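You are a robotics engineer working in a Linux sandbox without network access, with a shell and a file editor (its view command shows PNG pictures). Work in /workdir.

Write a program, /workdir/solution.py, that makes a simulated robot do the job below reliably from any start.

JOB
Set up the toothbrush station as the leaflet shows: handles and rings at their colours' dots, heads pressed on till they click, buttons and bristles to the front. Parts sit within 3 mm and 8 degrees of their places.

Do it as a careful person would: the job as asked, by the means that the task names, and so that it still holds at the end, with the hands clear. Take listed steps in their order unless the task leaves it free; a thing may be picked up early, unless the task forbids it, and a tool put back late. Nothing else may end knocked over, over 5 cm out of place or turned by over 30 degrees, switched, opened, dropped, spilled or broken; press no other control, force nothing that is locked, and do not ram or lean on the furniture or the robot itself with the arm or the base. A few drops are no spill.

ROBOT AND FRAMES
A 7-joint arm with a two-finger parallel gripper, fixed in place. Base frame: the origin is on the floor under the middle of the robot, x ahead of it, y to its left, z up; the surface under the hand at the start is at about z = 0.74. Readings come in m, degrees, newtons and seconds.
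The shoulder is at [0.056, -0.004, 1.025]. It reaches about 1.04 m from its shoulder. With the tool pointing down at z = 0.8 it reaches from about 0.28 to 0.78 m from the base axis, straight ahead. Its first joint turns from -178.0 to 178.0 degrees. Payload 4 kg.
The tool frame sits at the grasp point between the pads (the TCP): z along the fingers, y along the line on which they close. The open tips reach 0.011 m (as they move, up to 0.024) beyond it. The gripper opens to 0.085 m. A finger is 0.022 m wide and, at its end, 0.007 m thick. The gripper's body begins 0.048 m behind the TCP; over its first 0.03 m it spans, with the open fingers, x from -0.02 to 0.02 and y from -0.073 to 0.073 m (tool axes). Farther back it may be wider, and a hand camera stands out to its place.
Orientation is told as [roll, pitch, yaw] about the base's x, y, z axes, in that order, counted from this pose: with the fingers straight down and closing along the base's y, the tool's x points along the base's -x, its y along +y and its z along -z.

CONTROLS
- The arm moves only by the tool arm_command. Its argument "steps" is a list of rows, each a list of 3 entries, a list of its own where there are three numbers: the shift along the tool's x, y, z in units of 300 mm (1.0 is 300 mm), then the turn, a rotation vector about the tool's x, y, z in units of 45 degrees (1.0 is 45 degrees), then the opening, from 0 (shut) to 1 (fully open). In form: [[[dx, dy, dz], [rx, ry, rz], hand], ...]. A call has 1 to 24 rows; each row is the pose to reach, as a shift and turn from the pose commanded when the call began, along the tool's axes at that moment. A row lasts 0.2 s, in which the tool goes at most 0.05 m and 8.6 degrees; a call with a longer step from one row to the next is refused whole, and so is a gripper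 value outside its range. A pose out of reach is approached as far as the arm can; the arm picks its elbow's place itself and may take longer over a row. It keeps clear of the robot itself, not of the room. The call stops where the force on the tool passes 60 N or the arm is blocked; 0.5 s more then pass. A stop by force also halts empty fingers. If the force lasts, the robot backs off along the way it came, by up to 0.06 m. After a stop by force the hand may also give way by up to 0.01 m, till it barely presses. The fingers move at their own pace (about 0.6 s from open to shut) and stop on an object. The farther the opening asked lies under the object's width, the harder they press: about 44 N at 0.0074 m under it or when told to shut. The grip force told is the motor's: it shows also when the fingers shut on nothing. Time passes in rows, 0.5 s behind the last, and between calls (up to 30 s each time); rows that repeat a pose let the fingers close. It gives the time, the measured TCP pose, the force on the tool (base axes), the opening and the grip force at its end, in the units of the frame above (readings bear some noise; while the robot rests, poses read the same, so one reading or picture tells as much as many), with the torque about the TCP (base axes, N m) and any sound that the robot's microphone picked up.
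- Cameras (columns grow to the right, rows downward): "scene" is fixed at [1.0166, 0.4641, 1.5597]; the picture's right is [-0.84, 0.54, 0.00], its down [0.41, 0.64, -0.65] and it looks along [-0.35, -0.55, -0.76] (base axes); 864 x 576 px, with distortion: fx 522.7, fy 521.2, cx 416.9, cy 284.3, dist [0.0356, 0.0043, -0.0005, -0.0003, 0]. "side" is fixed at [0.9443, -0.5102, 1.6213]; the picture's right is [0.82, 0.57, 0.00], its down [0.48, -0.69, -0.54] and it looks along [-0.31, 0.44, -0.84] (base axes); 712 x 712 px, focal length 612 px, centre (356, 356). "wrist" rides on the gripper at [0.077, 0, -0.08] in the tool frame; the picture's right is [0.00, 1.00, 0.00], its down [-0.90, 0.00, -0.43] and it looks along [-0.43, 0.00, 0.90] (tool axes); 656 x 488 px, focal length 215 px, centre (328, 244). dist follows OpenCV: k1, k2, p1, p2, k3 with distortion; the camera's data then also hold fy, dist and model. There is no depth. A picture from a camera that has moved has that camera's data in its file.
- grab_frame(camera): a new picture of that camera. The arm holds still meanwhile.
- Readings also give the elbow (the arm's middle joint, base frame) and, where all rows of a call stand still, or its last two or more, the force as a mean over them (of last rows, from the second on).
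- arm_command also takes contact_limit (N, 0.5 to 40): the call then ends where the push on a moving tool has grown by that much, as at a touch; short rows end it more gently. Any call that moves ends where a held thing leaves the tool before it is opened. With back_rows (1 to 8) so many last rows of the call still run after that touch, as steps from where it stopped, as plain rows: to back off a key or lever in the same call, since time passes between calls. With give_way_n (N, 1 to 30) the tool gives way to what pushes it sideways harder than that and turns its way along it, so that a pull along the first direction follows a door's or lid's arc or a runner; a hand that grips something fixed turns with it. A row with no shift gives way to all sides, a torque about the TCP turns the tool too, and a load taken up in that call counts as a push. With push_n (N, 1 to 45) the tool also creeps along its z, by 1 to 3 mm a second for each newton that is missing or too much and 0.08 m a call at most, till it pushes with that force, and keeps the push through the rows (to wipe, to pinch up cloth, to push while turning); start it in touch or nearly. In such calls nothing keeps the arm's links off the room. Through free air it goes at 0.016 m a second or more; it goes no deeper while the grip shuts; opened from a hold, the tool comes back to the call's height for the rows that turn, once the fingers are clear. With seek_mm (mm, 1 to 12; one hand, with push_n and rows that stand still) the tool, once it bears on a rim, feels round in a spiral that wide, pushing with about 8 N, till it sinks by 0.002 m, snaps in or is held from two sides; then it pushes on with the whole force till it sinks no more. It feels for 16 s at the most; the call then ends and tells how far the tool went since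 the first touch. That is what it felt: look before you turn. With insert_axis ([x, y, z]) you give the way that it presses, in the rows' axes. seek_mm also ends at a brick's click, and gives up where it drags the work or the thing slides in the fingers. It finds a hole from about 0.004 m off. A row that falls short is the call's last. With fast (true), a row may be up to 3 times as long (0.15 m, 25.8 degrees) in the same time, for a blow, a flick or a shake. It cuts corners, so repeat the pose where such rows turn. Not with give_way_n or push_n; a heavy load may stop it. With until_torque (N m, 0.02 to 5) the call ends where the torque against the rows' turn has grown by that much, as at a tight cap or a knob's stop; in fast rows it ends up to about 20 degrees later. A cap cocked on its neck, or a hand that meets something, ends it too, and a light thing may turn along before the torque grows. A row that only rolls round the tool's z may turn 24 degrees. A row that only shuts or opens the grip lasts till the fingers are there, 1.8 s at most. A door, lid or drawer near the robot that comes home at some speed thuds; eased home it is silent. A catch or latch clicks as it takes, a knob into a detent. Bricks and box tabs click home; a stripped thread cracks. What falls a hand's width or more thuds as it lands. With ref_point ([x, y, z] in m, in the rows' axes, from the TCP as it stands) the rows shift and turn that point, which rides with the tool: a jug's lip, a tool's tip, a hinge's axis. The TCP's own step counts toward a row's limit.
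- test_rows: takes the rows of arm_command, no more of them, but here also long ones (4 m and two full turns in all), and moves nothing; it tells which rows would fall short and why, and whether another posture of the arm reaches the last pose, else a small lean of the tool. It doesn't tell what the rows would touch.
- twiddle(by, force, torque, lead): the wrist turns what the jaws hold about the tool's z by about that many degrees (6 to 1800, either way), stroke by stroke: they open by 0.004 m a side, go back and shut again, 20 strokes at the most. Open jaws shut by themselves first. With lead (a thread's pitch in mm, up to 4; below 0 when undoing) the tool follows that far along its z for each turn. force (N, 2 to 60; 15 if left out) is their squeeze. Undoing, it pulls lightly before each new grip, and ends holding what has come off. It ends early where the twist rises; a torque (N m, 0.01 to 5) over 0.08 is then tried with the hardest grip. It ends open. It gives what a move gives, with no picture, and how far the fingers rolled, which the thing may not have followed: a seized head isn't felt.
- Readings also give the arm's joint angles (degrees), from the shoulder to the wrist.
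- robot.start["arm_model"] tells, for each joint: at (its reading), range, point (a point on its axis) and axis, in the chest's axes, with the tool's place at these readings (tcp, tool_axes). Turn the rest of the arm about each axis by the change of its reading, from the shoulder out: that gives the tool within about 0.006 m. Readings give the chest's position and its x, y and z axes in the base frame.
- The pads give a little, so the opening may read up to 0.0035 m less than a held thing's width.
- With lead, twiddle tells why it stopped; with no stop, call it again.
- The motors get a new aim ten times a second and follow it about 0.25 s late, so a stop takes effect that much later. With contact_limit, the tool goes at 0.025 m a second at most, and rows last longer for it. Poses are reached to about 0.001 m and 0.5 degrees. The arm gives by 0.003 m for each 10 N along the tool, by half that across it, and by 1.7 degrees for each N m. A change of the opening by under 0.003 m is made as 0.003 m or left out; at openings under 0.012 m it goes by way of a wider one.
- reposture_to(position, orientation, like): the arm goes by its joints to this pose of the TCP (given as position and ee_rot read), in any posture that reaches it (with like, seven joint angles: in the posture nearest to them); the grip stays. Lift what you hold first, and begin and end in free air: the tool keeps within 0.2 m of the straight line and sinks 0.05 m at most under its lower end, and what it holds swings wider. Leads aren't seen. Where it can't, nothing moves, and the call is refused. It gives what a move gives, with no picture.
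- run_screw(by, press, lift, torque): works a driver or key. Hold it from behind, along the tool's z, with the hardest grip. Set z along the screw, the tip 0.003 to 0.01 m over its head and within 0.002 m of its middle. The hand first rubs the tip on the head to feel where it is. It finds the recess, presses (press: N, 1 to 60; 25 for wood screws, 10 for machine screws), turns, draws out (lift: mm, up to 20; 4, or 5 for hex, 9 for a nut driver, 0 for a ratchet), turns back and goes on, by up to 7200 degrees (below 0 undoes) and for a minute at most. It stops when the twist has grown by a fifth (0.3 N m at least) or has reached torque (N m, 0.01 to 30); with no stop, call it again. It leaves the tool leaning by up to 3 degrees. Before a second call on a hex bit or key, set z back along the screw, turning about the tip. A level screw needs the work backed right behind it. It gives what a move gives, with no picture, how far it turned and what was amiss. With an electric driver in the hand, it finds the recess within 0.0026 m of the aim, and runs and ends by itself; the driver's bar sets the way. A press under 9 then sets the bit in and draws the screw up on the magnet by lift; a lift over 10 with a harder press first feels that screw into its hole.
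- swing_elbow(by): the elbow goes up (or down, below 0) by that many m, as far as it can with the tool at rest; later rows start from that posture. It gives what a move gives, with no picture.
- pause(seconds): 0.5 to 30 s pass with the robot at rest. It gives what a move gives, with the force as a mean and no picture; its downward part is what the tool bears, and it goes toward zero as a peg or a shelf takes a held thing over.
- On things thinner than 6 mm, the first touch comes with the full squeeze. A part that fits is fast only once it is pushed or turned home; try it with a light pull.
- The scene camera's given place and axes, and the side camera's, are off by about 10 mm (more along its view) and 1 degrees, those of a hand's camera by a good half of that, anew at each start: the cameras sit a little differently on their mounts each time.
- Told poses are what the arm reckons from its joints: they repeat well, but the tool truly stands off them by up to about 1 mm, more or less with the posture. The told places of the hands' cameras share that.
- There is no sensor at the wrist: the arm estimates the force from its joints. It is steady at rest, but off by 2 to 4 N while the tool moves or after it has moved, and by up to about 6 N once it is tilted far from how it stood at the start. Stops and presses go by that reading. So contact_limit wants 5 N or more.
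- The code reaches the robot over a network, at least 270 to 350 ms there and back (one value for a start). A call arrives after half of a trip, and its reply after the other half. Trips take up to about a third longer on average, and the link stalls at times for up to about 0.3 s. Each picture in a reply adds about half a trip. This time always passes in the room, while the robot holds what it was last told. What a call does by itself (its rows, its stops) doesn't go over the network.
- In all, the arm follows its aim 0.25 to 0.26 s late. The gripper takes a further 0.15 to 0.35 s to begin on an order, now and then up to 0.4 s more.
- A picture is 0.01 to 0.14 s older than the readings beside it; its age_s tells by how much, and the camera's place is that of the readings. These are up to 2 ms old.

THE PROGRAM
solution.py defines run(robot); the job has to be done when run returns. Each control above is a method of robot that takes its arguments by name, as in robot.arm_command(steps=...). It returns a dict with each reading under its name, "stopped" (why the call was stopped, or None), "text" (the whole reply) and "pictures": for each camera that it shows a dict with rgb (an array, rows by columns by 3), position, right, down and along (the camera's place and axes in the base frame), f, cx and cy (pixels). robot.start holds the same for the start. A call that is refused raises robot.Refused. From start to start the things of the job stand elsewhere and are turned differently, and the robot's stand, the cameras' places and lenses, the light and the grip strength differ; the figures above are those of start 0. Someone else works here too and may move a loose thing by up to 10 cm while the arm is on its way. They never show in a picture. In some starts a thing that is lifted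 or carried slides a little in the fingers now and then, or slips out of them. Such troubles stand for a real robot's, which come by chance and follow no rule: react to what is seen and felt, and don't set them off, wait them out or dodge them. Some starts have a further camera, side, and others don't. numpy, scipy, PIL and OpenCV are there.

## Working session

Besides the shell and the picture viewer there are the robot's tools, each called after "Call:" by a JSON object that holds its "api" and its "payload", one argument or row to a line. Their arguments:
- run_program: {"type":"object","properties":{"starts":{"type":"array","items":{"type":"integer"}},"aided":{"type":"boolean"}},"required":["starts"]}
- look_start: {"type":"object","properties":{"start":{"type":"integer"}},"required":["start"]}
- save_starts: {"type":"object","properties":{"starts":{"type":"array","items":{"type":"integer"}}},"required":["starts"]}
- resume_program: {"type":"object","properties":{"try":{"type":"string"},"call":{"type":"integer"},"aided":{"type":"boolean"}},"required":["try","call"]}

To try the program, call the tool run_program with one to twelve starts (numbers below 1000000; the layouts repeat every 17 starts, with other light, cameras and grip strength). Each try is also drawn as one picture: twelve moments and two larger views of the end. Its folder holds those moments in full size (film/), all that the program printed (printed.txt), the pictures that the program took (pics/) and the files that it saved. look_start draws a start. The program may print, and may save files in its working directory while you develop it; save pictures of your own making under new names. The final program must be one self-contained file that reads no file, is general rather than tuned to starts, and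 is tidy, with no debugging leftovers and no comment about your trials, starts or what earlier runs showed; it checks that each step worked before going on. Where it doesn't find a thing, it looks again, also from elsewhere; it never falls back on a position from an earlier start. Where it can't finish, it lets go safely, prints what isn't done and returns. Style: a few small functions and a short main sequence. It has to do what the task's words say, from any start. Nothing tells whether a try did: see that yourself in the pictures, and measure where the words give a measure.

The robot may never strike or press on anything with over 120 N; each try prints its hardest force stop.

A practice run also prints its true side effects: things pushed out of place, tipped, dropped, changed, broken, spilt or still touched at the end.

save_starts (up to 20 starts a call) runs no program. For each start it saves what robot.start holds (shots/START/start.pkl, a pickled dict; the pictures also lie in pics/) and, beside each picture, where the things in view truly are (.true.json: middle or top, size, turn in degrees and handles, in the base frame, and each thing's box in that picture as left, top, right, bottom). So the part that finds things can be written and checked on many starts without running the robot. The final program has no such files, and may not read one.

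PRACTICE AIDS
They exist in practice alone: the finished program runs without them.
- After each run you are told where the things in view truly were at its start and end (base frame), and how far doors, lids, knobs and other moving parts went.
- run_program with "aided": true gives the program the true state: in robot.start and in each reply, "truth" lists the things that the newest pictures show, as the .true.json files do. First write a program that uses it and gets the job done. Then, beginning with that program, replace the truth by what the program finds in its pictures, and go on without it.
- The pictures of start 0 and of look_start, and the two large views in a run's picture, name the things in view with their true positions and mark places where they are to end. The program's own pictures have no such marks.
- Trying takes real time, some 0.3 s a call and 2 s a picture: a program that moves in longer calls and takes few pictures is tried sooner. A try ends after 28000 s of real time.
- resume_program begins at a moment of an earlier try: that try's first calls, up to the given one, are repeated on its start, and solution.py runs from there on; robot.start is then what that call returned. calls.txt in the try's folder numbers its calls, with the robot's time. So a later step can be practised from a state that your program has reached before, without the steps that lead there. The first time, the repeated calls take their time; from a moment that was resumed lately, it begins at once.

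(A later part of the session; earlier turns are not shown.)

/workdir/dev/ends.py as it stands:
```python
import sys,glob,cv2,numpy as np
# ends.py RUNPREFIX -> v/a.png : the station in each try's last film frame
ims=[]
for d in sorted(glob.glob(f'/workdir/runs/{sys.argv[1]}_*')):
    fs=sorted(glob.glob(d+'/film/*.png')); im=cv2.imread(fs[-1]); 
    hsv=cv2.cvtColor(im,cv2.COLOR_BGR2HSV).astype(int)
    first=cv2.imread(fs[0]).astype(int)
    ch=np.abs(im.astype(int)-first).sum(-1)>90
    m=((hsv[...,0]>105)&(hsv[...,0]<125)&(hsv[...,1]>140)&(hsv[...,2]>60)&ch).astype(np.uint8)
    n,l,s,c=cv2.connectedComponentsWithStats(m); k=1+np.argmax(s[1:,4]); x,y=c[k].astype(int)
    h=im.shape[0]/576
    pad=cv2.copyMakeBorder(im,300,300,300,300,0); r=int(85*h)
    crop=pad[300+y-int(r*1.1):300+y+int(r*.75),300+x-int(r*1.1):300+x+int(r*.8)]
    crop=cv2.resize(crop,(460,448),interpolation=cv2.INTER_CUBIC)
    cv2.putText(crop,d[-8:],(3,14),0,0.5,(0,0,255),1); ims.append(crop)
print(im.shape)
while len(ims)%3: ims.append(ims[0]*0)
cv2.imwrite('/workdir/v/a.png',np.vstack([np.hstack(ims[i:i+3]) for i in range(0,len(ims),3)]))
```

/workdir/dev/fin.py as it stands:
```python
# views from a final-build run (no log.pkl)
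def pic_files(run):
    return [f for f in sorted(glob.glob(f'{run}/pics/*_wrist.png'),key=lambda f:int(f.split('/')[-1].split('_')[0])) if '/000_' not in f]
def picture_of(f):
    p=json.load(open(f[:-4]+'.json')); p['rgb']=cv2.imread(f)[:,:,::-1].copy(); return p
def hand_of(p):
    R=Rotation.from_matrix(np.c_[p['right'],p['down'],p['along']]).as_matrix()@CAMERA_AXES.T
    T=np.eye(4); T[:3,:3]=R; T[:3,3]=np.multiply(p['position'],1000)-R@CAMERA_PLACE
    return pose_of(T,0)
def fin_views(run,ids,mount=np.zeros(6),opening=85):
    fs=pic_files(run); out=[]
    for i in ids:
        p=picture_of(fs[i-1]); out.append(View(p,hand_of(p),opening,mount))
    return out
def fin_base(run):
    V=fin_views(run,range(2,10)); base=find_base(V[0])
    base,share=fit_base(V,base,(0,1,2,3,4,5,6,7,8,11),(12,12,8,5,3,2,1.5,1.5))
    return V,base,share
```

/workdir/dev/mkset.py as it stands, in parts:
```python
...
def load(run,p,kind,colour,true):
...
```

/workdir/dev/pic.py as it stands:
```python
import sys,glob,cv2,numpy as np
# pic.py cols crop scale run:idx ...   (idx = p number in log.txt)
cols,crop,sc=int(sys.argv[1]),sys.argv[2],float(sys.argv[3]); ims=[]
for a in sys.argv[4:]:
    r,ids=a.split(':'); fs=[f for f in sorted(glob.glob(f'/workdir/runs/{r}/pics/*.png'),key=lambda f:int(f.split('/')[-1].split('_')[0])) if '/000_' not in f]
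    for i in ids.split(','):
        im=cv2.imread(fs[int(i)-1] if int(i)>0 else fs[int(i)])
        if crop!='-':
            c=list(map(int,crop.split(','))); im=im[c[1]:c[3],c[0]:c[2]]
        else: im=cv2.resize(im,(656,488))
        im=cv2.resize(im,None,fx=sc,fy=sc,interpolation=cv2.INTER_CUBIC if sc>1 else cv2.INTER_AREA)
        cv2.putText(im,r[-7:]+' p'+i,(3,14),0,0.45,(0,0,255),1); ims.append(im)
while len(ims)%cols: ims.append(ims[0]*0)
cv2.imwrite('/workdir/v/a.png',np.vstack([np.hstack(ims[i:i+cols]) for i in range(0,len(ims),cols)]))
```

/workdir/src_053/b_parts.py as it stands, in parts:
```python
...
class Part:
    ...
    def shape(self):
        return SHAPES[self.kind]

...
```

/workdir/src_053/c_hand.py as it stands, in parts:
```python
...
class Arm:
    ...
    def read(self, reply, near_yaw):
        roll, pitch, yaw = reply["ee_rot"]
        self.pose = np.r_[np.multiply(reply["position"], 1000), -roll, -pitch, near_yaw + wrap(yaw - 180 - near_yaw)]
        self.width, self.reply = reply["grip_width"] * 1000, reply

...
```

View /workdir/v/a.png

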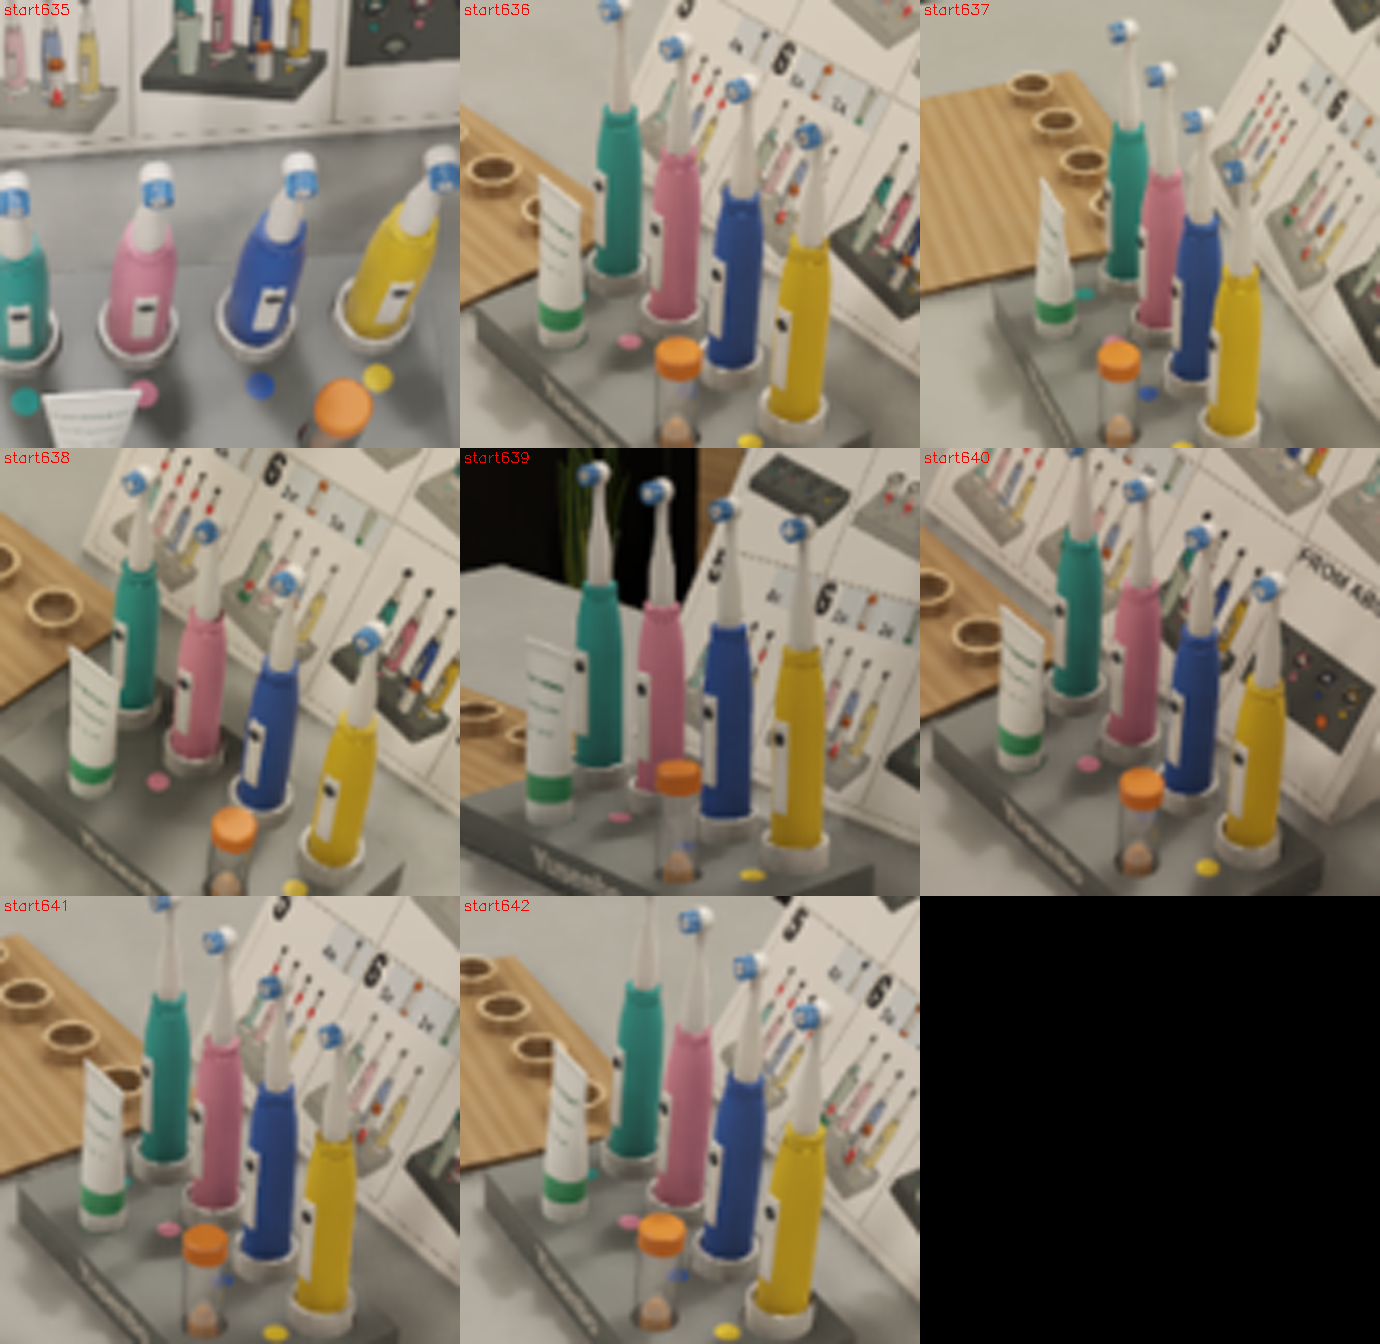

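View /workdir/runs/053_start626/film.png

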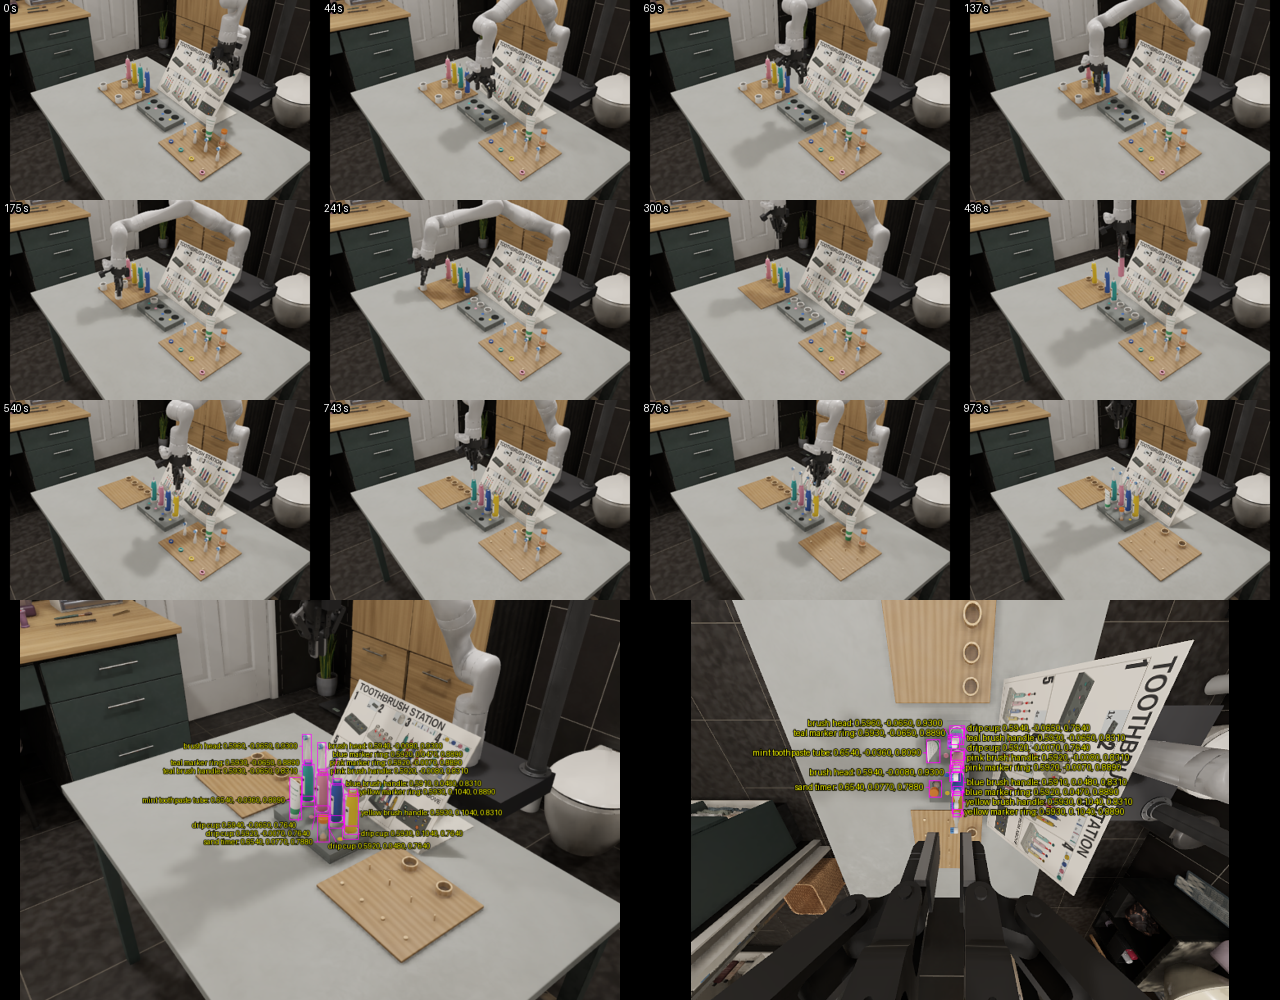

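Call:
{"api": "run_program", "payload": {
  "starts": [643,644,645,646,647,648,649,650,651]
}}

```text
start 643: the program ran to its end; ended at 909 s after 553 calls; force stops 0; side effects: none; picture: runs/055_start643/film.png
truly, at the start (base frame, m): drip cup middle [0.622, -0.306, 0.766], turned -1.0 degrees; teal brush handle middle [0.56, -0.233, 0.829], turned 90.0 degrees; teal marker ring middle [0.705, 0.273, 0.752], turned 90.0 degrees; drip cup middle [0.731, -0.355, 0.766], turned 9.0 degrees; pink brush handle middle [0.56, -0.361, 0.829], turned 90.0 degrees; pink marker ring middle [0.721, 0.413, 0.752], turned 162.0 degrees; drip cup middle [0.622, -0.167, 0.766], turned 93.0 degrees; blue brush handle middle [0.56, -0.169, 0.829], turned 90.0 degrees; blue marker ring middle [0.705, 0.209, 0.752], turned 90.0 degrees; drip cup middle [0.727, -0.195, 0.766], turned -12.0 degrees; yellow brush handle middle [0.56, -0.297, 0.829], turned 90.0 degrees; yellow marker ring middle [0.705, 0.337, 0.752], turned 90.0 degrees; mint toothpaste tube middle [0.562, 0.292, 0.811], turned 120.0 degrees; sand timer middle [0.545, 0.355, 0.79], turned 90.0 degrees; brush head middle [0.627, 0.209, 0.784], turned 90.0 degrees; brush head middle [0.627, 0.273, 0.784], turned 90.0 degrees
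truly, at the end (base frame, m): drip cup middle [0.593, 0.048, 0.764], turned 10.0 degrees; teal brush handle middle [0.593, -0.063, 0.831], turned 90.0 degrees; teal marker ring middle [0.593, -0.063, 0.889], turned 60.0 degrees; drip cup middle [0.593, 0.103, 0.764], turned 79.0 degrees; pink brush handle middle [0.591, -0.008, 0.831], turned 90.0 degrees; pink marker ring middle [0.592, -0.008, 0.889], turned 135.0 degrees; drip cup middle [0.593, -0.064, 0.764], turned 122.0 degrees; blue brush handle middle [0.592, 0.048, 0.831], turned 91.0 degrees; blue marker ring middle [0.592, 0.048, 0.889], turned 70.0 degrees; drip cup middle [0.592, -0.008, 0.764], turned -31.0 degrees; yellow brush handle middle [0.592, 0.103, 0.831], turned 91.0 degrees; yellow marker ring middle [0.592, 0.103, 0.889], turned 73.0 degrees; mint toothpaste tube middle [0.655, -0.035, 0.809], turned -90.0 degrees; sand timer middle [0.654, 0.076, 0.788], turned 50.0 degrees; brush head middle [0.595, -0.063, 0.93], turned 90.0 degrees; brush head middle [0.594, -0.008, 0.93], turned 89.0 degrees
The toothbrush station is set up.

start 644: the program ran to its end; ended at 919 s after 560 calls; force stops 0; side effects: none; picture: runs/055_start644/film.png
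truly, at the start (base frame, m): drip cup middle [0.729, -0.448, 0.766], turned 28.0 degrees; teal brush handle middle [0.585, -0.32, 0.829], turned 81.0 degrees; teal marker ring middle [0.718, 0.174, 0.752], turned 92.0 degrees; drip cup middle [0.704, -0.359, 0.766], turned 24.0 degrees; pink brush handle middle [0.564, -0.446, 0.829], turned 81.0 degrees; pink marker ring middle [0.713, 0.302, 0.752], turned 92.0 degrees; drip cup middle [0.632, -0.361, 0.766], turned -88.0 degrees; blue brush handle middle [0.595, -0.257, 0.829], turned 81.0 degrees; blue marker ring middle [0.703, 0.13, 0.752], turned -159.0 degrees; drip cup middle [0.719, -0.277, 0.766], turned 81.0 degrees; yellow brush handle middle [0.575, -0.383, 0.829], turned 81.0 degrees; yellow marker ring middle [0.716, 0.238, 0.752], turned 92.0 degrees; mint toothpaste tube middle [0.588, 0.107, 0.811], turned 27.0 degrees; sand timer middle [0.576, 0.22, 0.79], turned 160.0 degrees; brush head middle [0.643, 0.108, 0.784], turned 92.0 degrees; brush head middle [0.64, 0.171, 0.784], turned 92.0 degrees
truly, at the end (base frame, m): drip cup middle [0.592, -0.053, 0.764], turned 17.0 degrees; teal brush handle middle [0.592, -0.163, 0.831], turned 90.0 degrees; teal marker ring middle [0.592, -0.164, 0.889], turned 52.0 degrees; drip cup middle [0.592, -0.109, 0.764], turned 3.0 degrees; pink brush handle middle [0.592, -0.108, 0.831], turned 90.0 degrees; pink marker ring middle [0.592, -0.108, 0.889], turned 62.0 degrees; drip cup middle [0.592, 0.003, 0.764], turned -37.0 degrees; blue brush handle middle [0.591, -0.053, 0.831], turned 91.0 degrees; blue marker ring middle [0.591, -0.052, 0.889], turned -158.0 degrees; drip cup middle [0.593, -0.164, 0.764], turned 81.0 degrees; yellow brush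 handle middle [0.591, 0.003, 0.831], turned 91.0 degrees; yellow marker ring middle [0.591, 0.003, 0.889], turned 72.0 degrees; mint toothpaste tube middle [0.654, -0.135, 0.809], turned -91.0 degrees; sand timer middle [0.654, -0.025, 0.788], turned 140.0 degrees; brush head middle [0.595, -0.163, 0.93], turned 90.0 degrees; brush head middle [0.594, -0.108, 0.93], turned 90.0 degrees
The toothbrush station is set up.

start 645: the program ran to its end; ended at 919 s after 563 calls; force stops 0; side effects: none; picture: runs/055_start645/film.png
truly, at the start (base frame, m): drip cup middle [0.685, -0.361, 0.766], turned 90.0 degrees; teal brush handle middle [0.56, -0.233, 0.829], turned 90.0 degrees; teal marker ring middle [0.71, 0.26, 0.752], turned 90.0 degrees; drip cup middle [0.627, -0.366, 0.766], turned 78.0 degrees; pink brush handle middle [0.56, -0.361, 0.829], turned 90.0 degrees; pink marker ring middle [0.711, 0.388, 0.752], turned 90.0 degrees; drip cup middle [0.625, -0.156, 0.766], turned -18.0 degrees; blue brush handle middle [0.56, -0.169, 0.829], turned 90.0 degrees; blue marker ring middle [0.71, 0.196, 0.752], turned 90.0 degrees; drip cup middle [0.732, -0.303, 0.766], turned 24.0 degrees; yellow brush handle middle [0.56, -0.297, 0.829], turned 90.0 degrees; yellow marker ring middle [0.717, 0.311, 0.752], turned 23.0 degrees; mint toothpaste tube middle [0.529, 0.322, 0.811], turned 173.0 degrees; sand timer middle [0.583, 0.354, 0.79], turned 9.0 degrees; brush head middle [0.632, 0.196, 0.784], turned 90.0 degrees; brush head middle [0.632, 0.26, 0.784], turned 90.0 degrees
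truly, at the end (base frame, m): drip cup middle [0.592, 0.048, 0.764], turned 160.0 degrees; teal brush handle middle [0.593, -0.064, 0.831], turned 90.0 degrees; teal marker ring middle [0.593, -0.063, 0.889], turned 61.0 degrees; drip cup middle [0.593, -0.008, 0.764], turned 77.0 degrees; pink brush handle middle [0.592, -0.008, 0.831], turned 91.0 degrees; pink marker ring middle [0.591, -0.008, 0.889], turned 61.0 degrees; drip cup middle [0.593, -0.064, 0.764], turned -8.0 degrees; blue brush handle middle [0.592, 0.048, 0.831], turned 92.0 degrees; blue marker ring middle [0.592, 0.049, 0.889], turned 71.0 degrees; drip cup middle [0.592, 0.103, 0.764], turned 85.0 degrees; yellow brush handle middle [0.591, 0.103, 0.831], turned 90.0 degrees; yellow marker ring middle [0.592, 0.103, 0.889], turned 63.0 degrees; mint toothpaste tube middle [0.654, -0.035, 0.809], turned 90.0 degrees; sand timer middle [0.654, 0.077, 0.788], turned -21.0 degrees; brush head middle [0.595, -0.064, 0.93], turned 90.0 degrees; brush head middle [0.594, -0.008, 0.93], turned 90.0 degrees
The toothbrush station is set up.

start 646: the program ran to its end; ended at 874 s after 521 calls; force stops 0; side effects: none; picture: runs/055_start646/film.png
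truly, at the start (base frame, m): drip cup middle [0.633, -0.423, 0.766], turned -92.0 degrees; teal brush handle middle [0.582, -0.278, 0.829], turned 85.0 degrees; teal marker ring middle [0.705, 0.223, 0.752], turned 90.0 degrees; drip cup middle [0.692, -0.413, 0.766], turned 24.0 degrees; pink brush handle middle [0.571, -0.405, 0.829], turned 85.0 degrees; pink marker ring middle [0.705, 0.351, 0.752], turned 90.0 degrees; drip cup middle [0.659, -0.276, 0.766], turned -177.0 degrees; blue brush handle middle [0.587, -0.214, 0.829], turned 85.0 degrees; blue marker ring middle [0.705, 0.159, 0.752], turned 90.0 degrees; drip cup middle [0.665, -0.351, 0.766], turned -8.0 degrees; yellow brush handle middle [0.577, -0.342, 0.829], turned 85.0 degrees; yellow marker ring middle [0.712, 0.3, 0.752], turned -65.0 degrees; mint toothpaste tube middle [0.562, 0.174, 0.811], turned 128.0 degrees; sand timer middle [0.572, 0.321, 0.79], turned 134.0 degrees; brush head middle [0.627, 0.159, 0.784], turned 90.0 degrees; brush head middle [0.627, 0.223, 0.784], turned 90.0 degrees
truly, at the end (base frame, m): drip cup middle [0.593, 0.054, 0.764], turned 8.0 degrees; teal brush handle middle [0.594, -0.114, 0.831], turned 90.0 degrees; teal marker ring middle [0.594, -0.114, 0.889], turned 60.0 degrees; drip cup middle [0.593, -0.003, 0.764], turned 94.0 degrees; pink brush handle middle [0.594, -0.058, 0.831], turned 90.0 degrees; pink marker ring middle [0.594, -0.058, 0.889], turned 51.0 degrees; drip cup middle [0.594, -0.114, 0.764], turned -167.0 degrees; blue brush handle middle [0.592, -0.003, 0.831], turned 90.0 degrees; blue marker ring middle [0.592, -0.003, 0.889], turned 76.0 degrees; drip cup middle [0.594, -0.058, 0.764], turned -17.0 degrees; yellow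 brush handle middle [0.593, 0.053, 0.831], turned 91.0 degrees; yellow marker ring middle [0.593, 0.053, 0.889], turned -85.0 degrees; mint toothpaste tube middle [0.654, -0.086, 0.809], turned 90.0 degrees; sand timer middle [0.654, 0.025, 0.788], turned 104.0 degrees; brush head middle [0.596, -0.114, 0.93], turned 90.0 degrees; brush head middle [0.596, -0.058, 0.93], turned 90.0 degrees
The toothbrush station is set up.

start 647: the program ran to its end; ended at 899 s after 543 calls; force stops 0; side effects: none; picture: runs/055_start647/film.png
truly, at the start (base frame, m): drip cup middle [0.603, -0.42, 0.766], turned -172.0 degrees; teal brush handle middle [0.51, -0.283, 0.829], turned 90.0 degrees; teal marker ring middle [0.655, 0.223, 0.752], turned 90.0 degrees; drip cup middle [0.689, -0.41, 0.766], turned 90.0 degrees; pink brush handle middle [0.51, -0.411, 0.829], turned 90.0 degrees; pink marker ring middle [0.655, 0.351, 0.752], turned 90.0 degrees; drip cup middle [0.64, -0.213, 0.766], turned 19.0 degrees; blue brush handle middle [0.51, -0.219, 0.829], turned 90.0 degrees; blue marker ring middle [0.655, 0.159, 0.752], turned 90.0 degrees; drip cup middle [0.578, -0.353, 0.766], turned -83.0 degrees; yellow brush handle middle [0.51, -0.347, 0.829], turned 90.0 degrees; yellow marker ring middle [0.655, 0.287, 0.752], turned 90.0 degrees; mint toothpaste tube middle [0.471, 0.276, 0.811], turned 27.0 degrees; sand timer middle [0.535, 0.286, 0.79], turned 107.0 degrees; brush head middle [0.577, 0.159, 0.784], turned 90.0 degrees; brush head middle [0.577, 0.223, 0.784], turned 90.0 degrees
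truly, at the end (base frame, m): drip cup middle [0.544, -0.002, 0.764], turned -173.0 degrees; teal brush handle middle [0.544, -0.114, 0.831], turned 90.0 degrees; teal marker ring middle [0.544, -0.115, 0.889], turned 62.0 degrees; drip cup middle [0.544, 0.054, 0.764], turned 161.0 degrees; pink brush handle middle [0.542, -0.058, 0.831], turned 90.0 degrees; pink marker ring middle [0.542, -0.058, 0.889], turned 52.0 degrees; drip cup middle [0.544, -0.114, 0.764], turned 29.0 degrees; blue brush handle middle [0.544, -0.003, 0.831], turned 90.0 degrees; blue marker ring middle [0.544, -0.002, 0.889], turned 78.0 degrees; drip cup middle [0.543, -0.058, 0.764], turned -83.0 degrees; yellow brush handle middle [0.543, 0.054, 0.831], turned 90.0 degrees; yellow marker ring middle [0.543, 0.054, 0.889], turned 69.0 degrees; mint toothpaste tube middle [0.604, -0.085, 0.809], turned -91.0 degrees; sand timer middle [0.604, 0.026, 0.788], turned 77.0 degrees; brush head middle [0.546, -0.114, 0.93], turned 90.0 degrees; brush head middle [0.544, -0.058, 0.93], turned 90.0 degrees
The toothbrush station is set up.

start 648: the program ran to its end; ended at 1051 s after 630 calls; force stops 0; side effects: none; picture: runs/055_start648/film.png
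truly, at the start (base frame, m): drip cup middle [0.64, -0.362, 0.766], turned -41.0 degrees; teal brush handle middle [0.564, -0.273, 0.829], turned 91.0 degrees; teal marker ring middle [0.716, 0.24, 0.752], turned 110.0 degrees; drip cup middle [0.618, -0.296, 0.766], turned 98.0 degrees; pink brush handle middle [0.566, -0.401, 0.829], turned 91.0 degrees; pink marker ring middle [0.705, 0.351, 0.752], turned 90.0 degrees; drip cup middle [0.622, -0.221, 0.766], turned -29.0 degrees; blue brush handle middle [0.562, -0.209, 0.829], turned 91.0 degrees; blue marker ring middle [0.705, 0.159, 0.752], turned 90.0 degrees; drip cup middle [0.726, -0.207, 0.766], turned -139.0 degrees; yellow brush handle middle [0.565, -0.337, 0.829], turned 91.0 degrees; yellow marker ring middle [0.705, 0.287, 0.752], turned 90.0 degrees; mint toothpaste tube middle [0.585, 0.252, 0.811], turned -92.0 degrees; sand timer middle [0.571, 0.324, 0.79], turned -149.0 degrees; brush head middle [0.627, 0.159, 0.784], turned 90.0 degrees; brush head middle [0.627, 0.223, 0.784], turned 90.0 degrees
truly, at the end (base frame, m): drip cup middle [0.592, -0.002, 0.764], turned -41.0 degrees; teal brush handle middle [0.592, -0.114, 0.831], turned 90.0 degrees; teal marker ring middle [0.592, -0.114, 0.889], turned 64.0 degrees; drip cup middle [0.593, 0.053, 0.764], turned 118.0 degrees; pink brush handle middle [0.593, -0.058, 0.831], turned 90.0 degrees; pink marker ring middle [0.594, -0.058, 0.889], turned 69.0 degrees; drip cup middle [0.592, -0.114, 0.764], turned -69.0 degrees; blue brush handle middle [0.592, -0.001, 0.831], turned 90.0 degrees; blue marker ring middle [0.592, -0.001, 0.889], turned 80.0 degrees; drip cup middle [0.593, -0.058, 0.764], turned -158.0 degrees; yellow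 brush handle middle [0.593, 0.054, 0.831], turned 90.0 degrees; yellow marker ring middle [0.593, 0.054, 0.889], turned 82.0 degrees; mint toothpaste tube middle [0.655, -0.085, 0.809], turned 89.0 degrees; sand timer middle [0.653, 0.026, 0.788], turned 171.0 degrees; brush head middle [0.594, -0.114, 0.93], turned 90.0 degrees; brush head middle [0.595, -0.058, 0.93], turned 90.0 degrees
Setback with the head: it does not go in.
The toothbrush station is set up.

start 649: the program ran to its end; ended at 883 s after 537 calls; force stops 0; side effects: none; picture: runs/055_start649/film.png
truly, at the start (base frame, m): drip cup middle [0.628, -0.231, 0.766], turned -178.0 degrees; teal brush handle middle [0.569, -0.24, 0.829], turned 94.0 degrees; teal marker ring middle [0.738, 0.264, 0.752], turned -49.0 degrees; drip cup middle [0.7, -0.271, 0.766], turned -27.0 degrees; pink brush handle middle [0.577, -0.368, 0.829], turned 94.0 degrees; pink marker ring middle [0.71, 0.403, 0.752], turned 93.0 degrees; drip cup middle [0.668, -0.354, 0.766], turned -30.0 degrees; blue brush handle middle [0.565, -0.177, 0.829], turned 94.0 degrees; blue marker ring middle [0.722, 0.211, 0.752], turned 93.0 degrees; drip cup middle [0.722, -0.158, 0.766], turned -162.0 degrees; yellow brush handle middle [0.573, -0.304, 0.829], turned 94.0 degrees; yellow marker ring middle [0.714, 0.339, 0.752], turned 93.0 degrees; mint toothpaste tube middle [0.575, 0.387, 0.811], turned -105.0 degrees; sand timer middle [0.572, 0.31, 0.79], turned 175.0 degrees; brush head middle [0.644, 0.207, 0.784], turned 93.0 degrees; brush head middle [0.64, 0.27, 0.784], turned 93.0 degrees
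truly, at the end (base frame, m): drip cup middle [0.593, -0.064, 0.764], turned -157.0 degrees; teal brush handle middle [0.592, -0.064, 0.831], turned 90.0 degrees; teal marker ring middle [0.593, -0.064, 0.889], turned -57.0 degrees; drip cup middle [0.592, 0.048, 0.764], turned 33.0 degrees; pink brush handle middle [0.592, -0.008, 0.831], turned 91.0 degrees; pink marker ring middle [0.592, -0.008, 0.889], turned 65.0 degrees; drip cup middle [0.594, 0.104, 0.764], turned 41.0 degrees; blue brush handle middle [0.592, 0.048, 0.831], turned 92.0 degrees; blue marker ring middle [0.592, 0.048, 0.889], turned 73.0 degrees; drip cup middle [0.593, -0.008, 0.764], turned 167.0 degrees; yellow brush handle middle [0.593, 0.104, 0.831], turned 91.0 degrees; yellow marker ring middle [0.593, 0.104, 0.889], turned 75.0 degrees; mint toothpaste tube middle [0.655, -0.035, 0.809], turned 90.0 degrees; sand timer middle [0.653, 0.075, 0.788], turned 154.0 degrees; brush head middle [0.594, -0.064, 0.93], turned 90.0 degrees; brush head middle [0.594, -0.008, 0.93], turned 90.0 degrees
The toothbrush station is set up.

start 650: the program ran to its end; ended at 1010 s after 576 calls; force stops 0; side effects: none; picture: runs/055_start650/film.png
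truly, at the start (base frame, m): drip cup middle [0.642, -0.31, 0.766], turned 91.0 degrees; teal brush handle middle [0.514, -0.185, 0.829], turned 91.0 degrees; teal marker ring middle [0.655, 0.323, 0.752], turned 90.0 degrees; drip cup middle [0.576, -0.298, 0.766], turned 109.0 degrees; pink brush handle middle [0.517, -0.313, 0.829], turned 91.0 degrees; pink marker ring middle [0.655, 0.451, 0.752], turned 90.0 degrees; drip cup middle [0.639, -0.182, 0.766], turned 91.0 degrees; blue brush handle middle [0.513, -0.121, 0.829], turned 91.0 degrees; blue marker ring middle [0.655, 0.259, 0.752], turned 90.0 degrees; drip cup middle [0.571, -0.118, 0.766], turned 121.0 degrees; yellow brush handle middle [0.516, -0.249, 0.829], turned 91.0 degrees; yellow marker ring middle [0.655, 0.387, 0.752], turned 90.0 degrees; mint toothpaste tube middle [0.53, 0.307, 0.811], turned -39.0 degrees; sand timer middle [0.47, 0.324, 0.79], turned 108.0 degrees; brush head middle [0.577, 0.259, 0.784], turned 90.0 degrees; brush head middle [0.577, 0.323, 0.784], turned 90.0 degrees
truly, at the end (base frame, m): drip cup middle [0.543, 0.042, 0.764], turned 170.0 degrees; teal brush handle middle [0.543, -0.014, 0.831], turned 91.0 degrees; teal marker ring middle [0.543, -0.014, 0.889], turned 62.0 degrees; drip cup middle [0.543, -0.014, 0.764], turned 138.0 degrees; pink brush handle middle [0.542, 0.042, 0.831], turned 90.0 degrees; pink marker ring middle [0.542, 0.042, 0.889], turned 49.0 degrees; drip cup middle [0.542, 0.098, 0.764], turned 152.0 degrees; blue brush handle middle [0.541, 0.098, 0.831], turned 91.0 degrees; blue marker ring middle [0.541, 0.098, 0.889], turned 81.0 degrees; drip cup middle [0.542, 0.154, 0.764], turned -177.0 degrees; yellow brush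 handle middle [0.541, 0.154, 0.831], turned 91.0 degrees; yellow marker ring middle [0.541, 0.154, 0.889], turned 82.0 degrees; mint toothpaste tube middle [0.604, 0.014, 0.809], turned 89.0 degrees; sand timer middle [0.603, 0.126, 0.788], turned 69.0 degrees; brush head middle [0.545, -0.014, 0.93], turned 89.0 degrees; brush head middle [0.544, 0.042, 0.93], turned 89.0 degrees
Setback with the cup: things are not where they were seen.
The toothbrush station is set up.

start 651: the program ran to its end; ended at 869 s after 527 calls; force stops 0; side effects: none; picture: runs/055_start651/film.png
truly, at the start (base frame, m): drip cup middle [0.69, -0.428, 0.766], turned -9.0 degrees; teal brush handle middle [0.51, -0.333, 0.829], turned 90.0 degrees; teal marker ring middle [0.655, 0.173, 0.752], turned 90.0 degrees; drip cup middle [0.664, -0.326, 0.766], turned -38.0 degrees; pink brush handle middle [0.51, -0.461, 0.829], turned 90.0 degrees; pink marker ring middle [0.655, 0.301, 0.752], turned 90.0 degrees; drip cup middle [0.59, -0.341, 0.766], turned -169.0 degrees; blue brush handle middle [0.51, -0.269, 0.829], turned 90.0 degrees; blue marker ring middle [0.655, 0.109, 0.752], turned 90.0 degrees; drip cup middle [0.678, -0.26, 0.766], turned -133.0 degrees; yellow brush handle middle [0.51, -0.397, 0.829], turned 90.0 degrees; yellow marker ring middle [0.635, 0.223, 0.752], turned -95.0 degrees; mint toothpaste tube middle [0.53, 0.313, 0.811], turned -137.0 degrees; sand timer middle [0.489, 0.188, 0.79], turned -53.0 degrees; brush head middle [0.577, 0.109, 0.784], turned 90.0 degrees; brush head middle [0.577, 0.173, 0.784], turned 90.0 degrees
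truly, at the end (base frame, m): drip cup middle [0.542, 0.005, 0.764], turned 62.0 degrees; teal brush handle middle [0.543, -0.164, 0.831], turned 89.0 degrees; teal marker ring middle [0.543, -0.164, 0.889], turned 50.0 degrees; drip cup middle [0.543, -0.051, 0.764], turned -47.0 degrees; pink brush handle middle [0.543, -0.107, 0.831], turned 89.0 degrees; pink marker ring middle [0.542, -0.107, 0.889], turned 52.0 degrees; drip cup middle [0.544, -0.164, 0.764], turned -160.0 degrees; blue brush handle middle [0.542, -0.051, 0.831], turned 90.0 degrees; blue marker ring middle [0.542, -0.051, 0.889], turned 69.0 degrees; drip cup middle [0.544, -0.107, 0.764], turned -153.0 degrees; yellow brush handle middle [0.541, 0.005, 0.831], turned 90.0 degrees; yellow marker ring middle [0.541, 0.004, 0.889], turned -96.0 degrees; mint toothpaste tube middle [0.604, -0.136, 0.809], turned 89.0 degrees; sand timer middle [0.604, -0.024, 0.788], turned -73.0 degrees; brush head middle [0.545, -0.164, 0.93], turned 90.0 degrees; brush head middle [0.545, -0.107, 0.93], turned 89.0 degrees
The toothbrush station is set up.
```

```bash
cd /workdir; python3 dev/ends.py 055; cp v/a.png v/b.png; python3 - <<'E'
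exec(open('/workdir/dev/lib.py').read()); exec(open('/workdir/dev/fin.py').read())
for run,rng in (('055_start648',range(68,112)),('055_start650',range(19,42))):
    fs=pic_files('/workdir/runs/'+run)
    print(run,len(fs),[(i,*hand_of(json.load(open(fs[i-1][:-4]+'.json')))[:3].round().astype(int).tolist()) for i in rng if i<=len(fs)])
E
```

```text
(400, 640, 3)
055_start648 112 [(68, 594, 53, 943), (69, 625, 157, 871), (70, 591, -115, 1044), (71, 592, -116, 1007), (72, 593, -116, 1015), (73, 625, 221, 870), (74, 591, -59, 1045), (75, 593, -59, 1007), (76, 593, -59, 1016), (77, 625, 285, 870), (78, 591, -3, 1045), (79, 593, -3, 1007), (80, 592, -3, 1045), (81, 593, -3, 1007), (82, 592, -3, 1045), (83, 593, -3, 1007), (84, 592, -3, 1045), (85, 592, -3, 1007), (86, 711, -142, 967), (87, 684, -236, 968), (88, 636, -334, 968), (89, 605, -383, 967), (90, 632, -262, 968), (91, 684, -1, 967), (92, 710, 139, 967), (93, 683, 231, 969), (94, 637, 330, 968), (95, 606, 379, 968), (96, 632, 259, 968), (97, 633, 296, 870), (98, 593, -3, 1044), (99, 593, -3, 1007), (100, 593, -3, 1016), (101, 625, 349, 871), (102, 593, 53, 1045), (103, 593, 53, 1007), (104, 594, 52, 1016), (105, 570, 322, 881), (106, 654, 25, 918), (107, 654, 24, 880), (108, 653, 24, 876), (109, 584, 251, 925), (110, 653, -88, 964), (111, 653, -87, 927)]
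055_start650 104 [(19, 539, 460, 968), (20, 550, 330, 966), (21, 575, -298, 831), (22, 541, -15, 874), (23, 541, -14, 835), (24, 541, -13, 829), (25, 641, -310, 832), (26, 542, 43, 874), (27, 541, 42, 836), (28, 541, 43, 829), (29, 638, -181, 831), (30, 541, 98, 874), (31, 541, 98, 836), (32, 540, 99, 829), (33, 569, -119, 831), (34, 702, -49, 967), (35, 702, -160, 967), (36, 663, -281, 968), (37, 583, -300, 966), (38, 582, -160, 966), (39, 631, 100, 967), (40, 679, 242, 968), (41, 639, 326, 966)]
```

View /workdir/v/b.png

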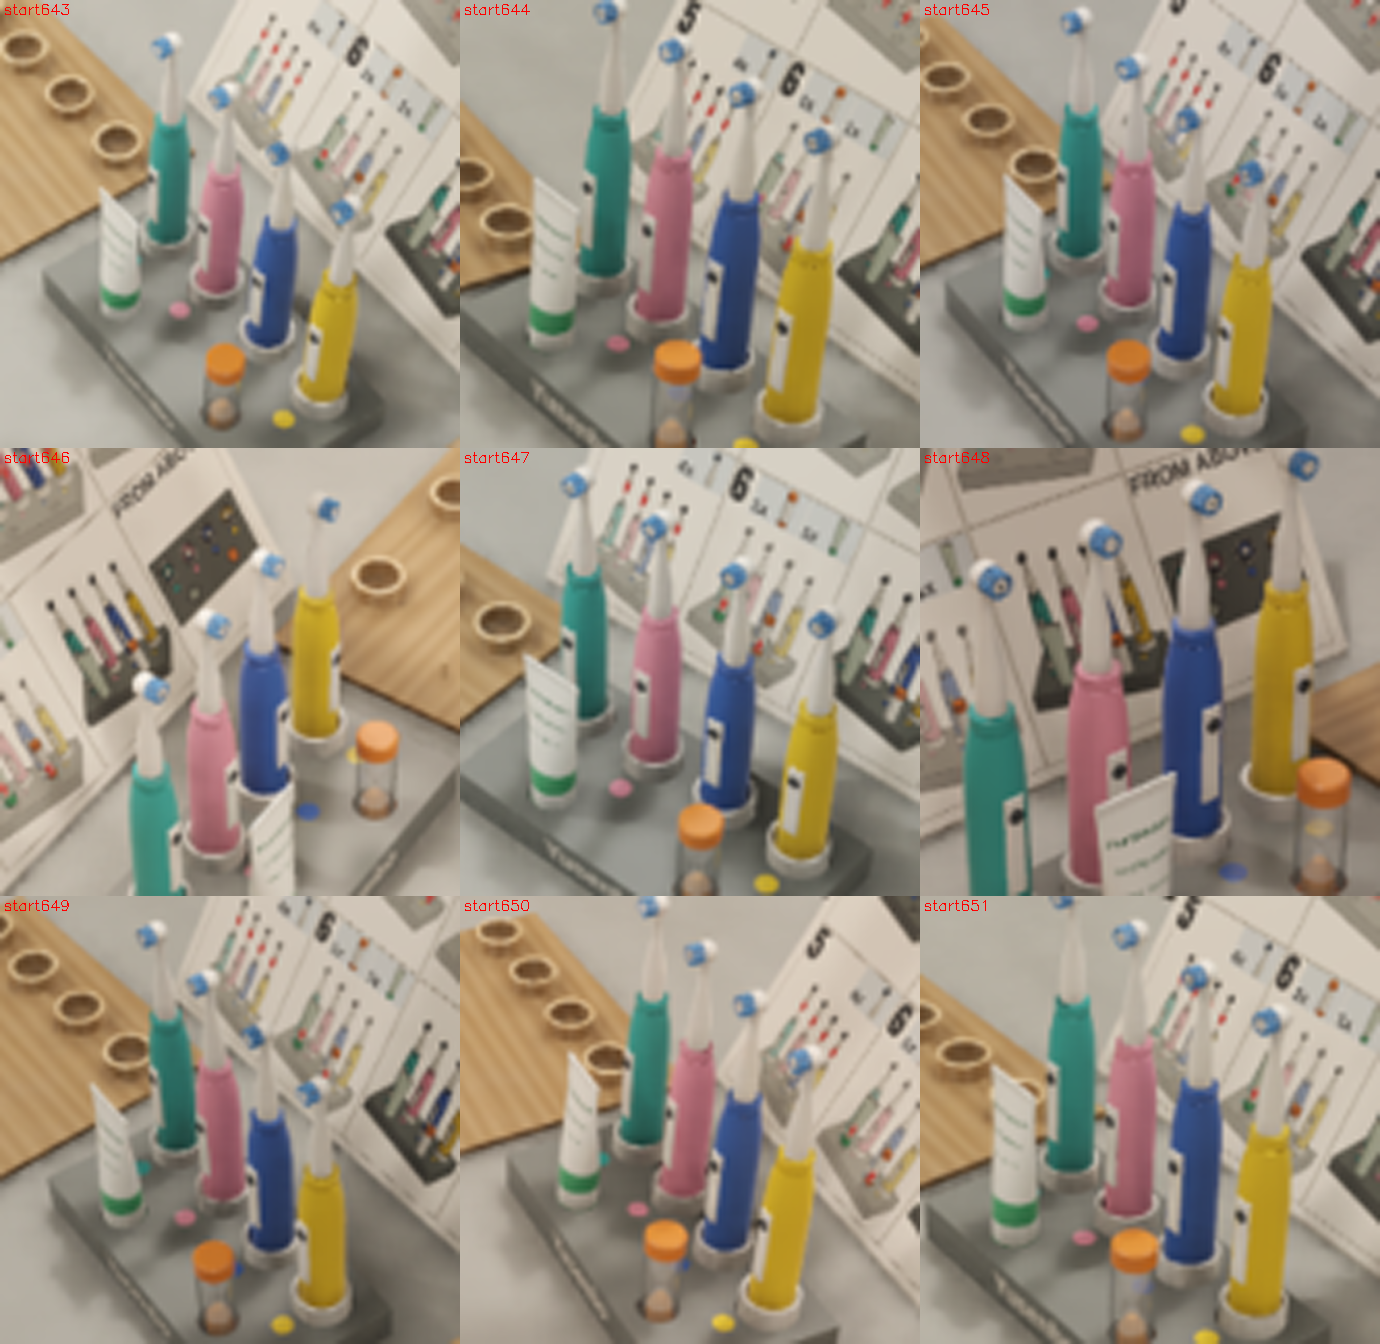

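```bash
cd /workdir; python3 dev/pic.py 4 - 0.6 055_start648:75,79,85,95 055_start650:10,33,34,35; cp v/a.png v/b.png; python3 dev/pic.py 4 248,190,408,370 2.4 055_start648:75,79,85,99; python3 - <<'E'
import cv2,numpy as np
a=cv2.imread('/workdir/v/a.png');b=cv2.imread('/workdir/v/b.png'); a=cv2.resize(a,(b.shape[1],int(a.shape[0]*b.shape[1]/a.shape[1]))); cv2.imwrite('/workdir/v/a.png',np.vstack([a,b]))
E
```

```text
(no output)
```

View /workdir/v/a.png

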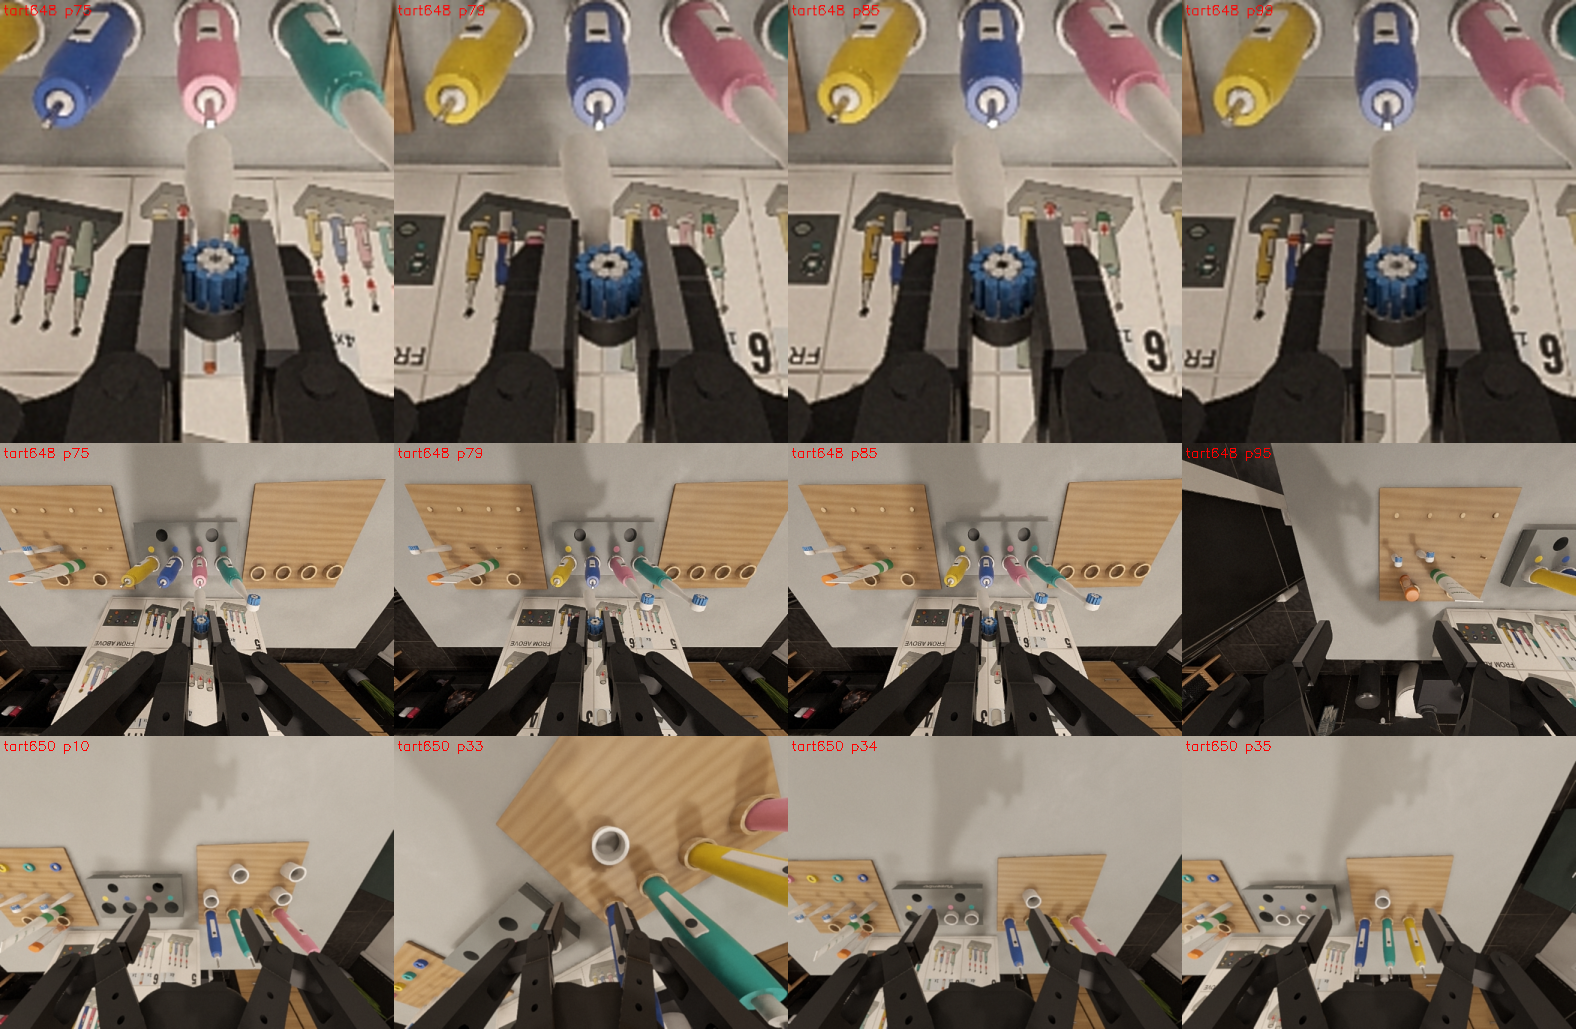

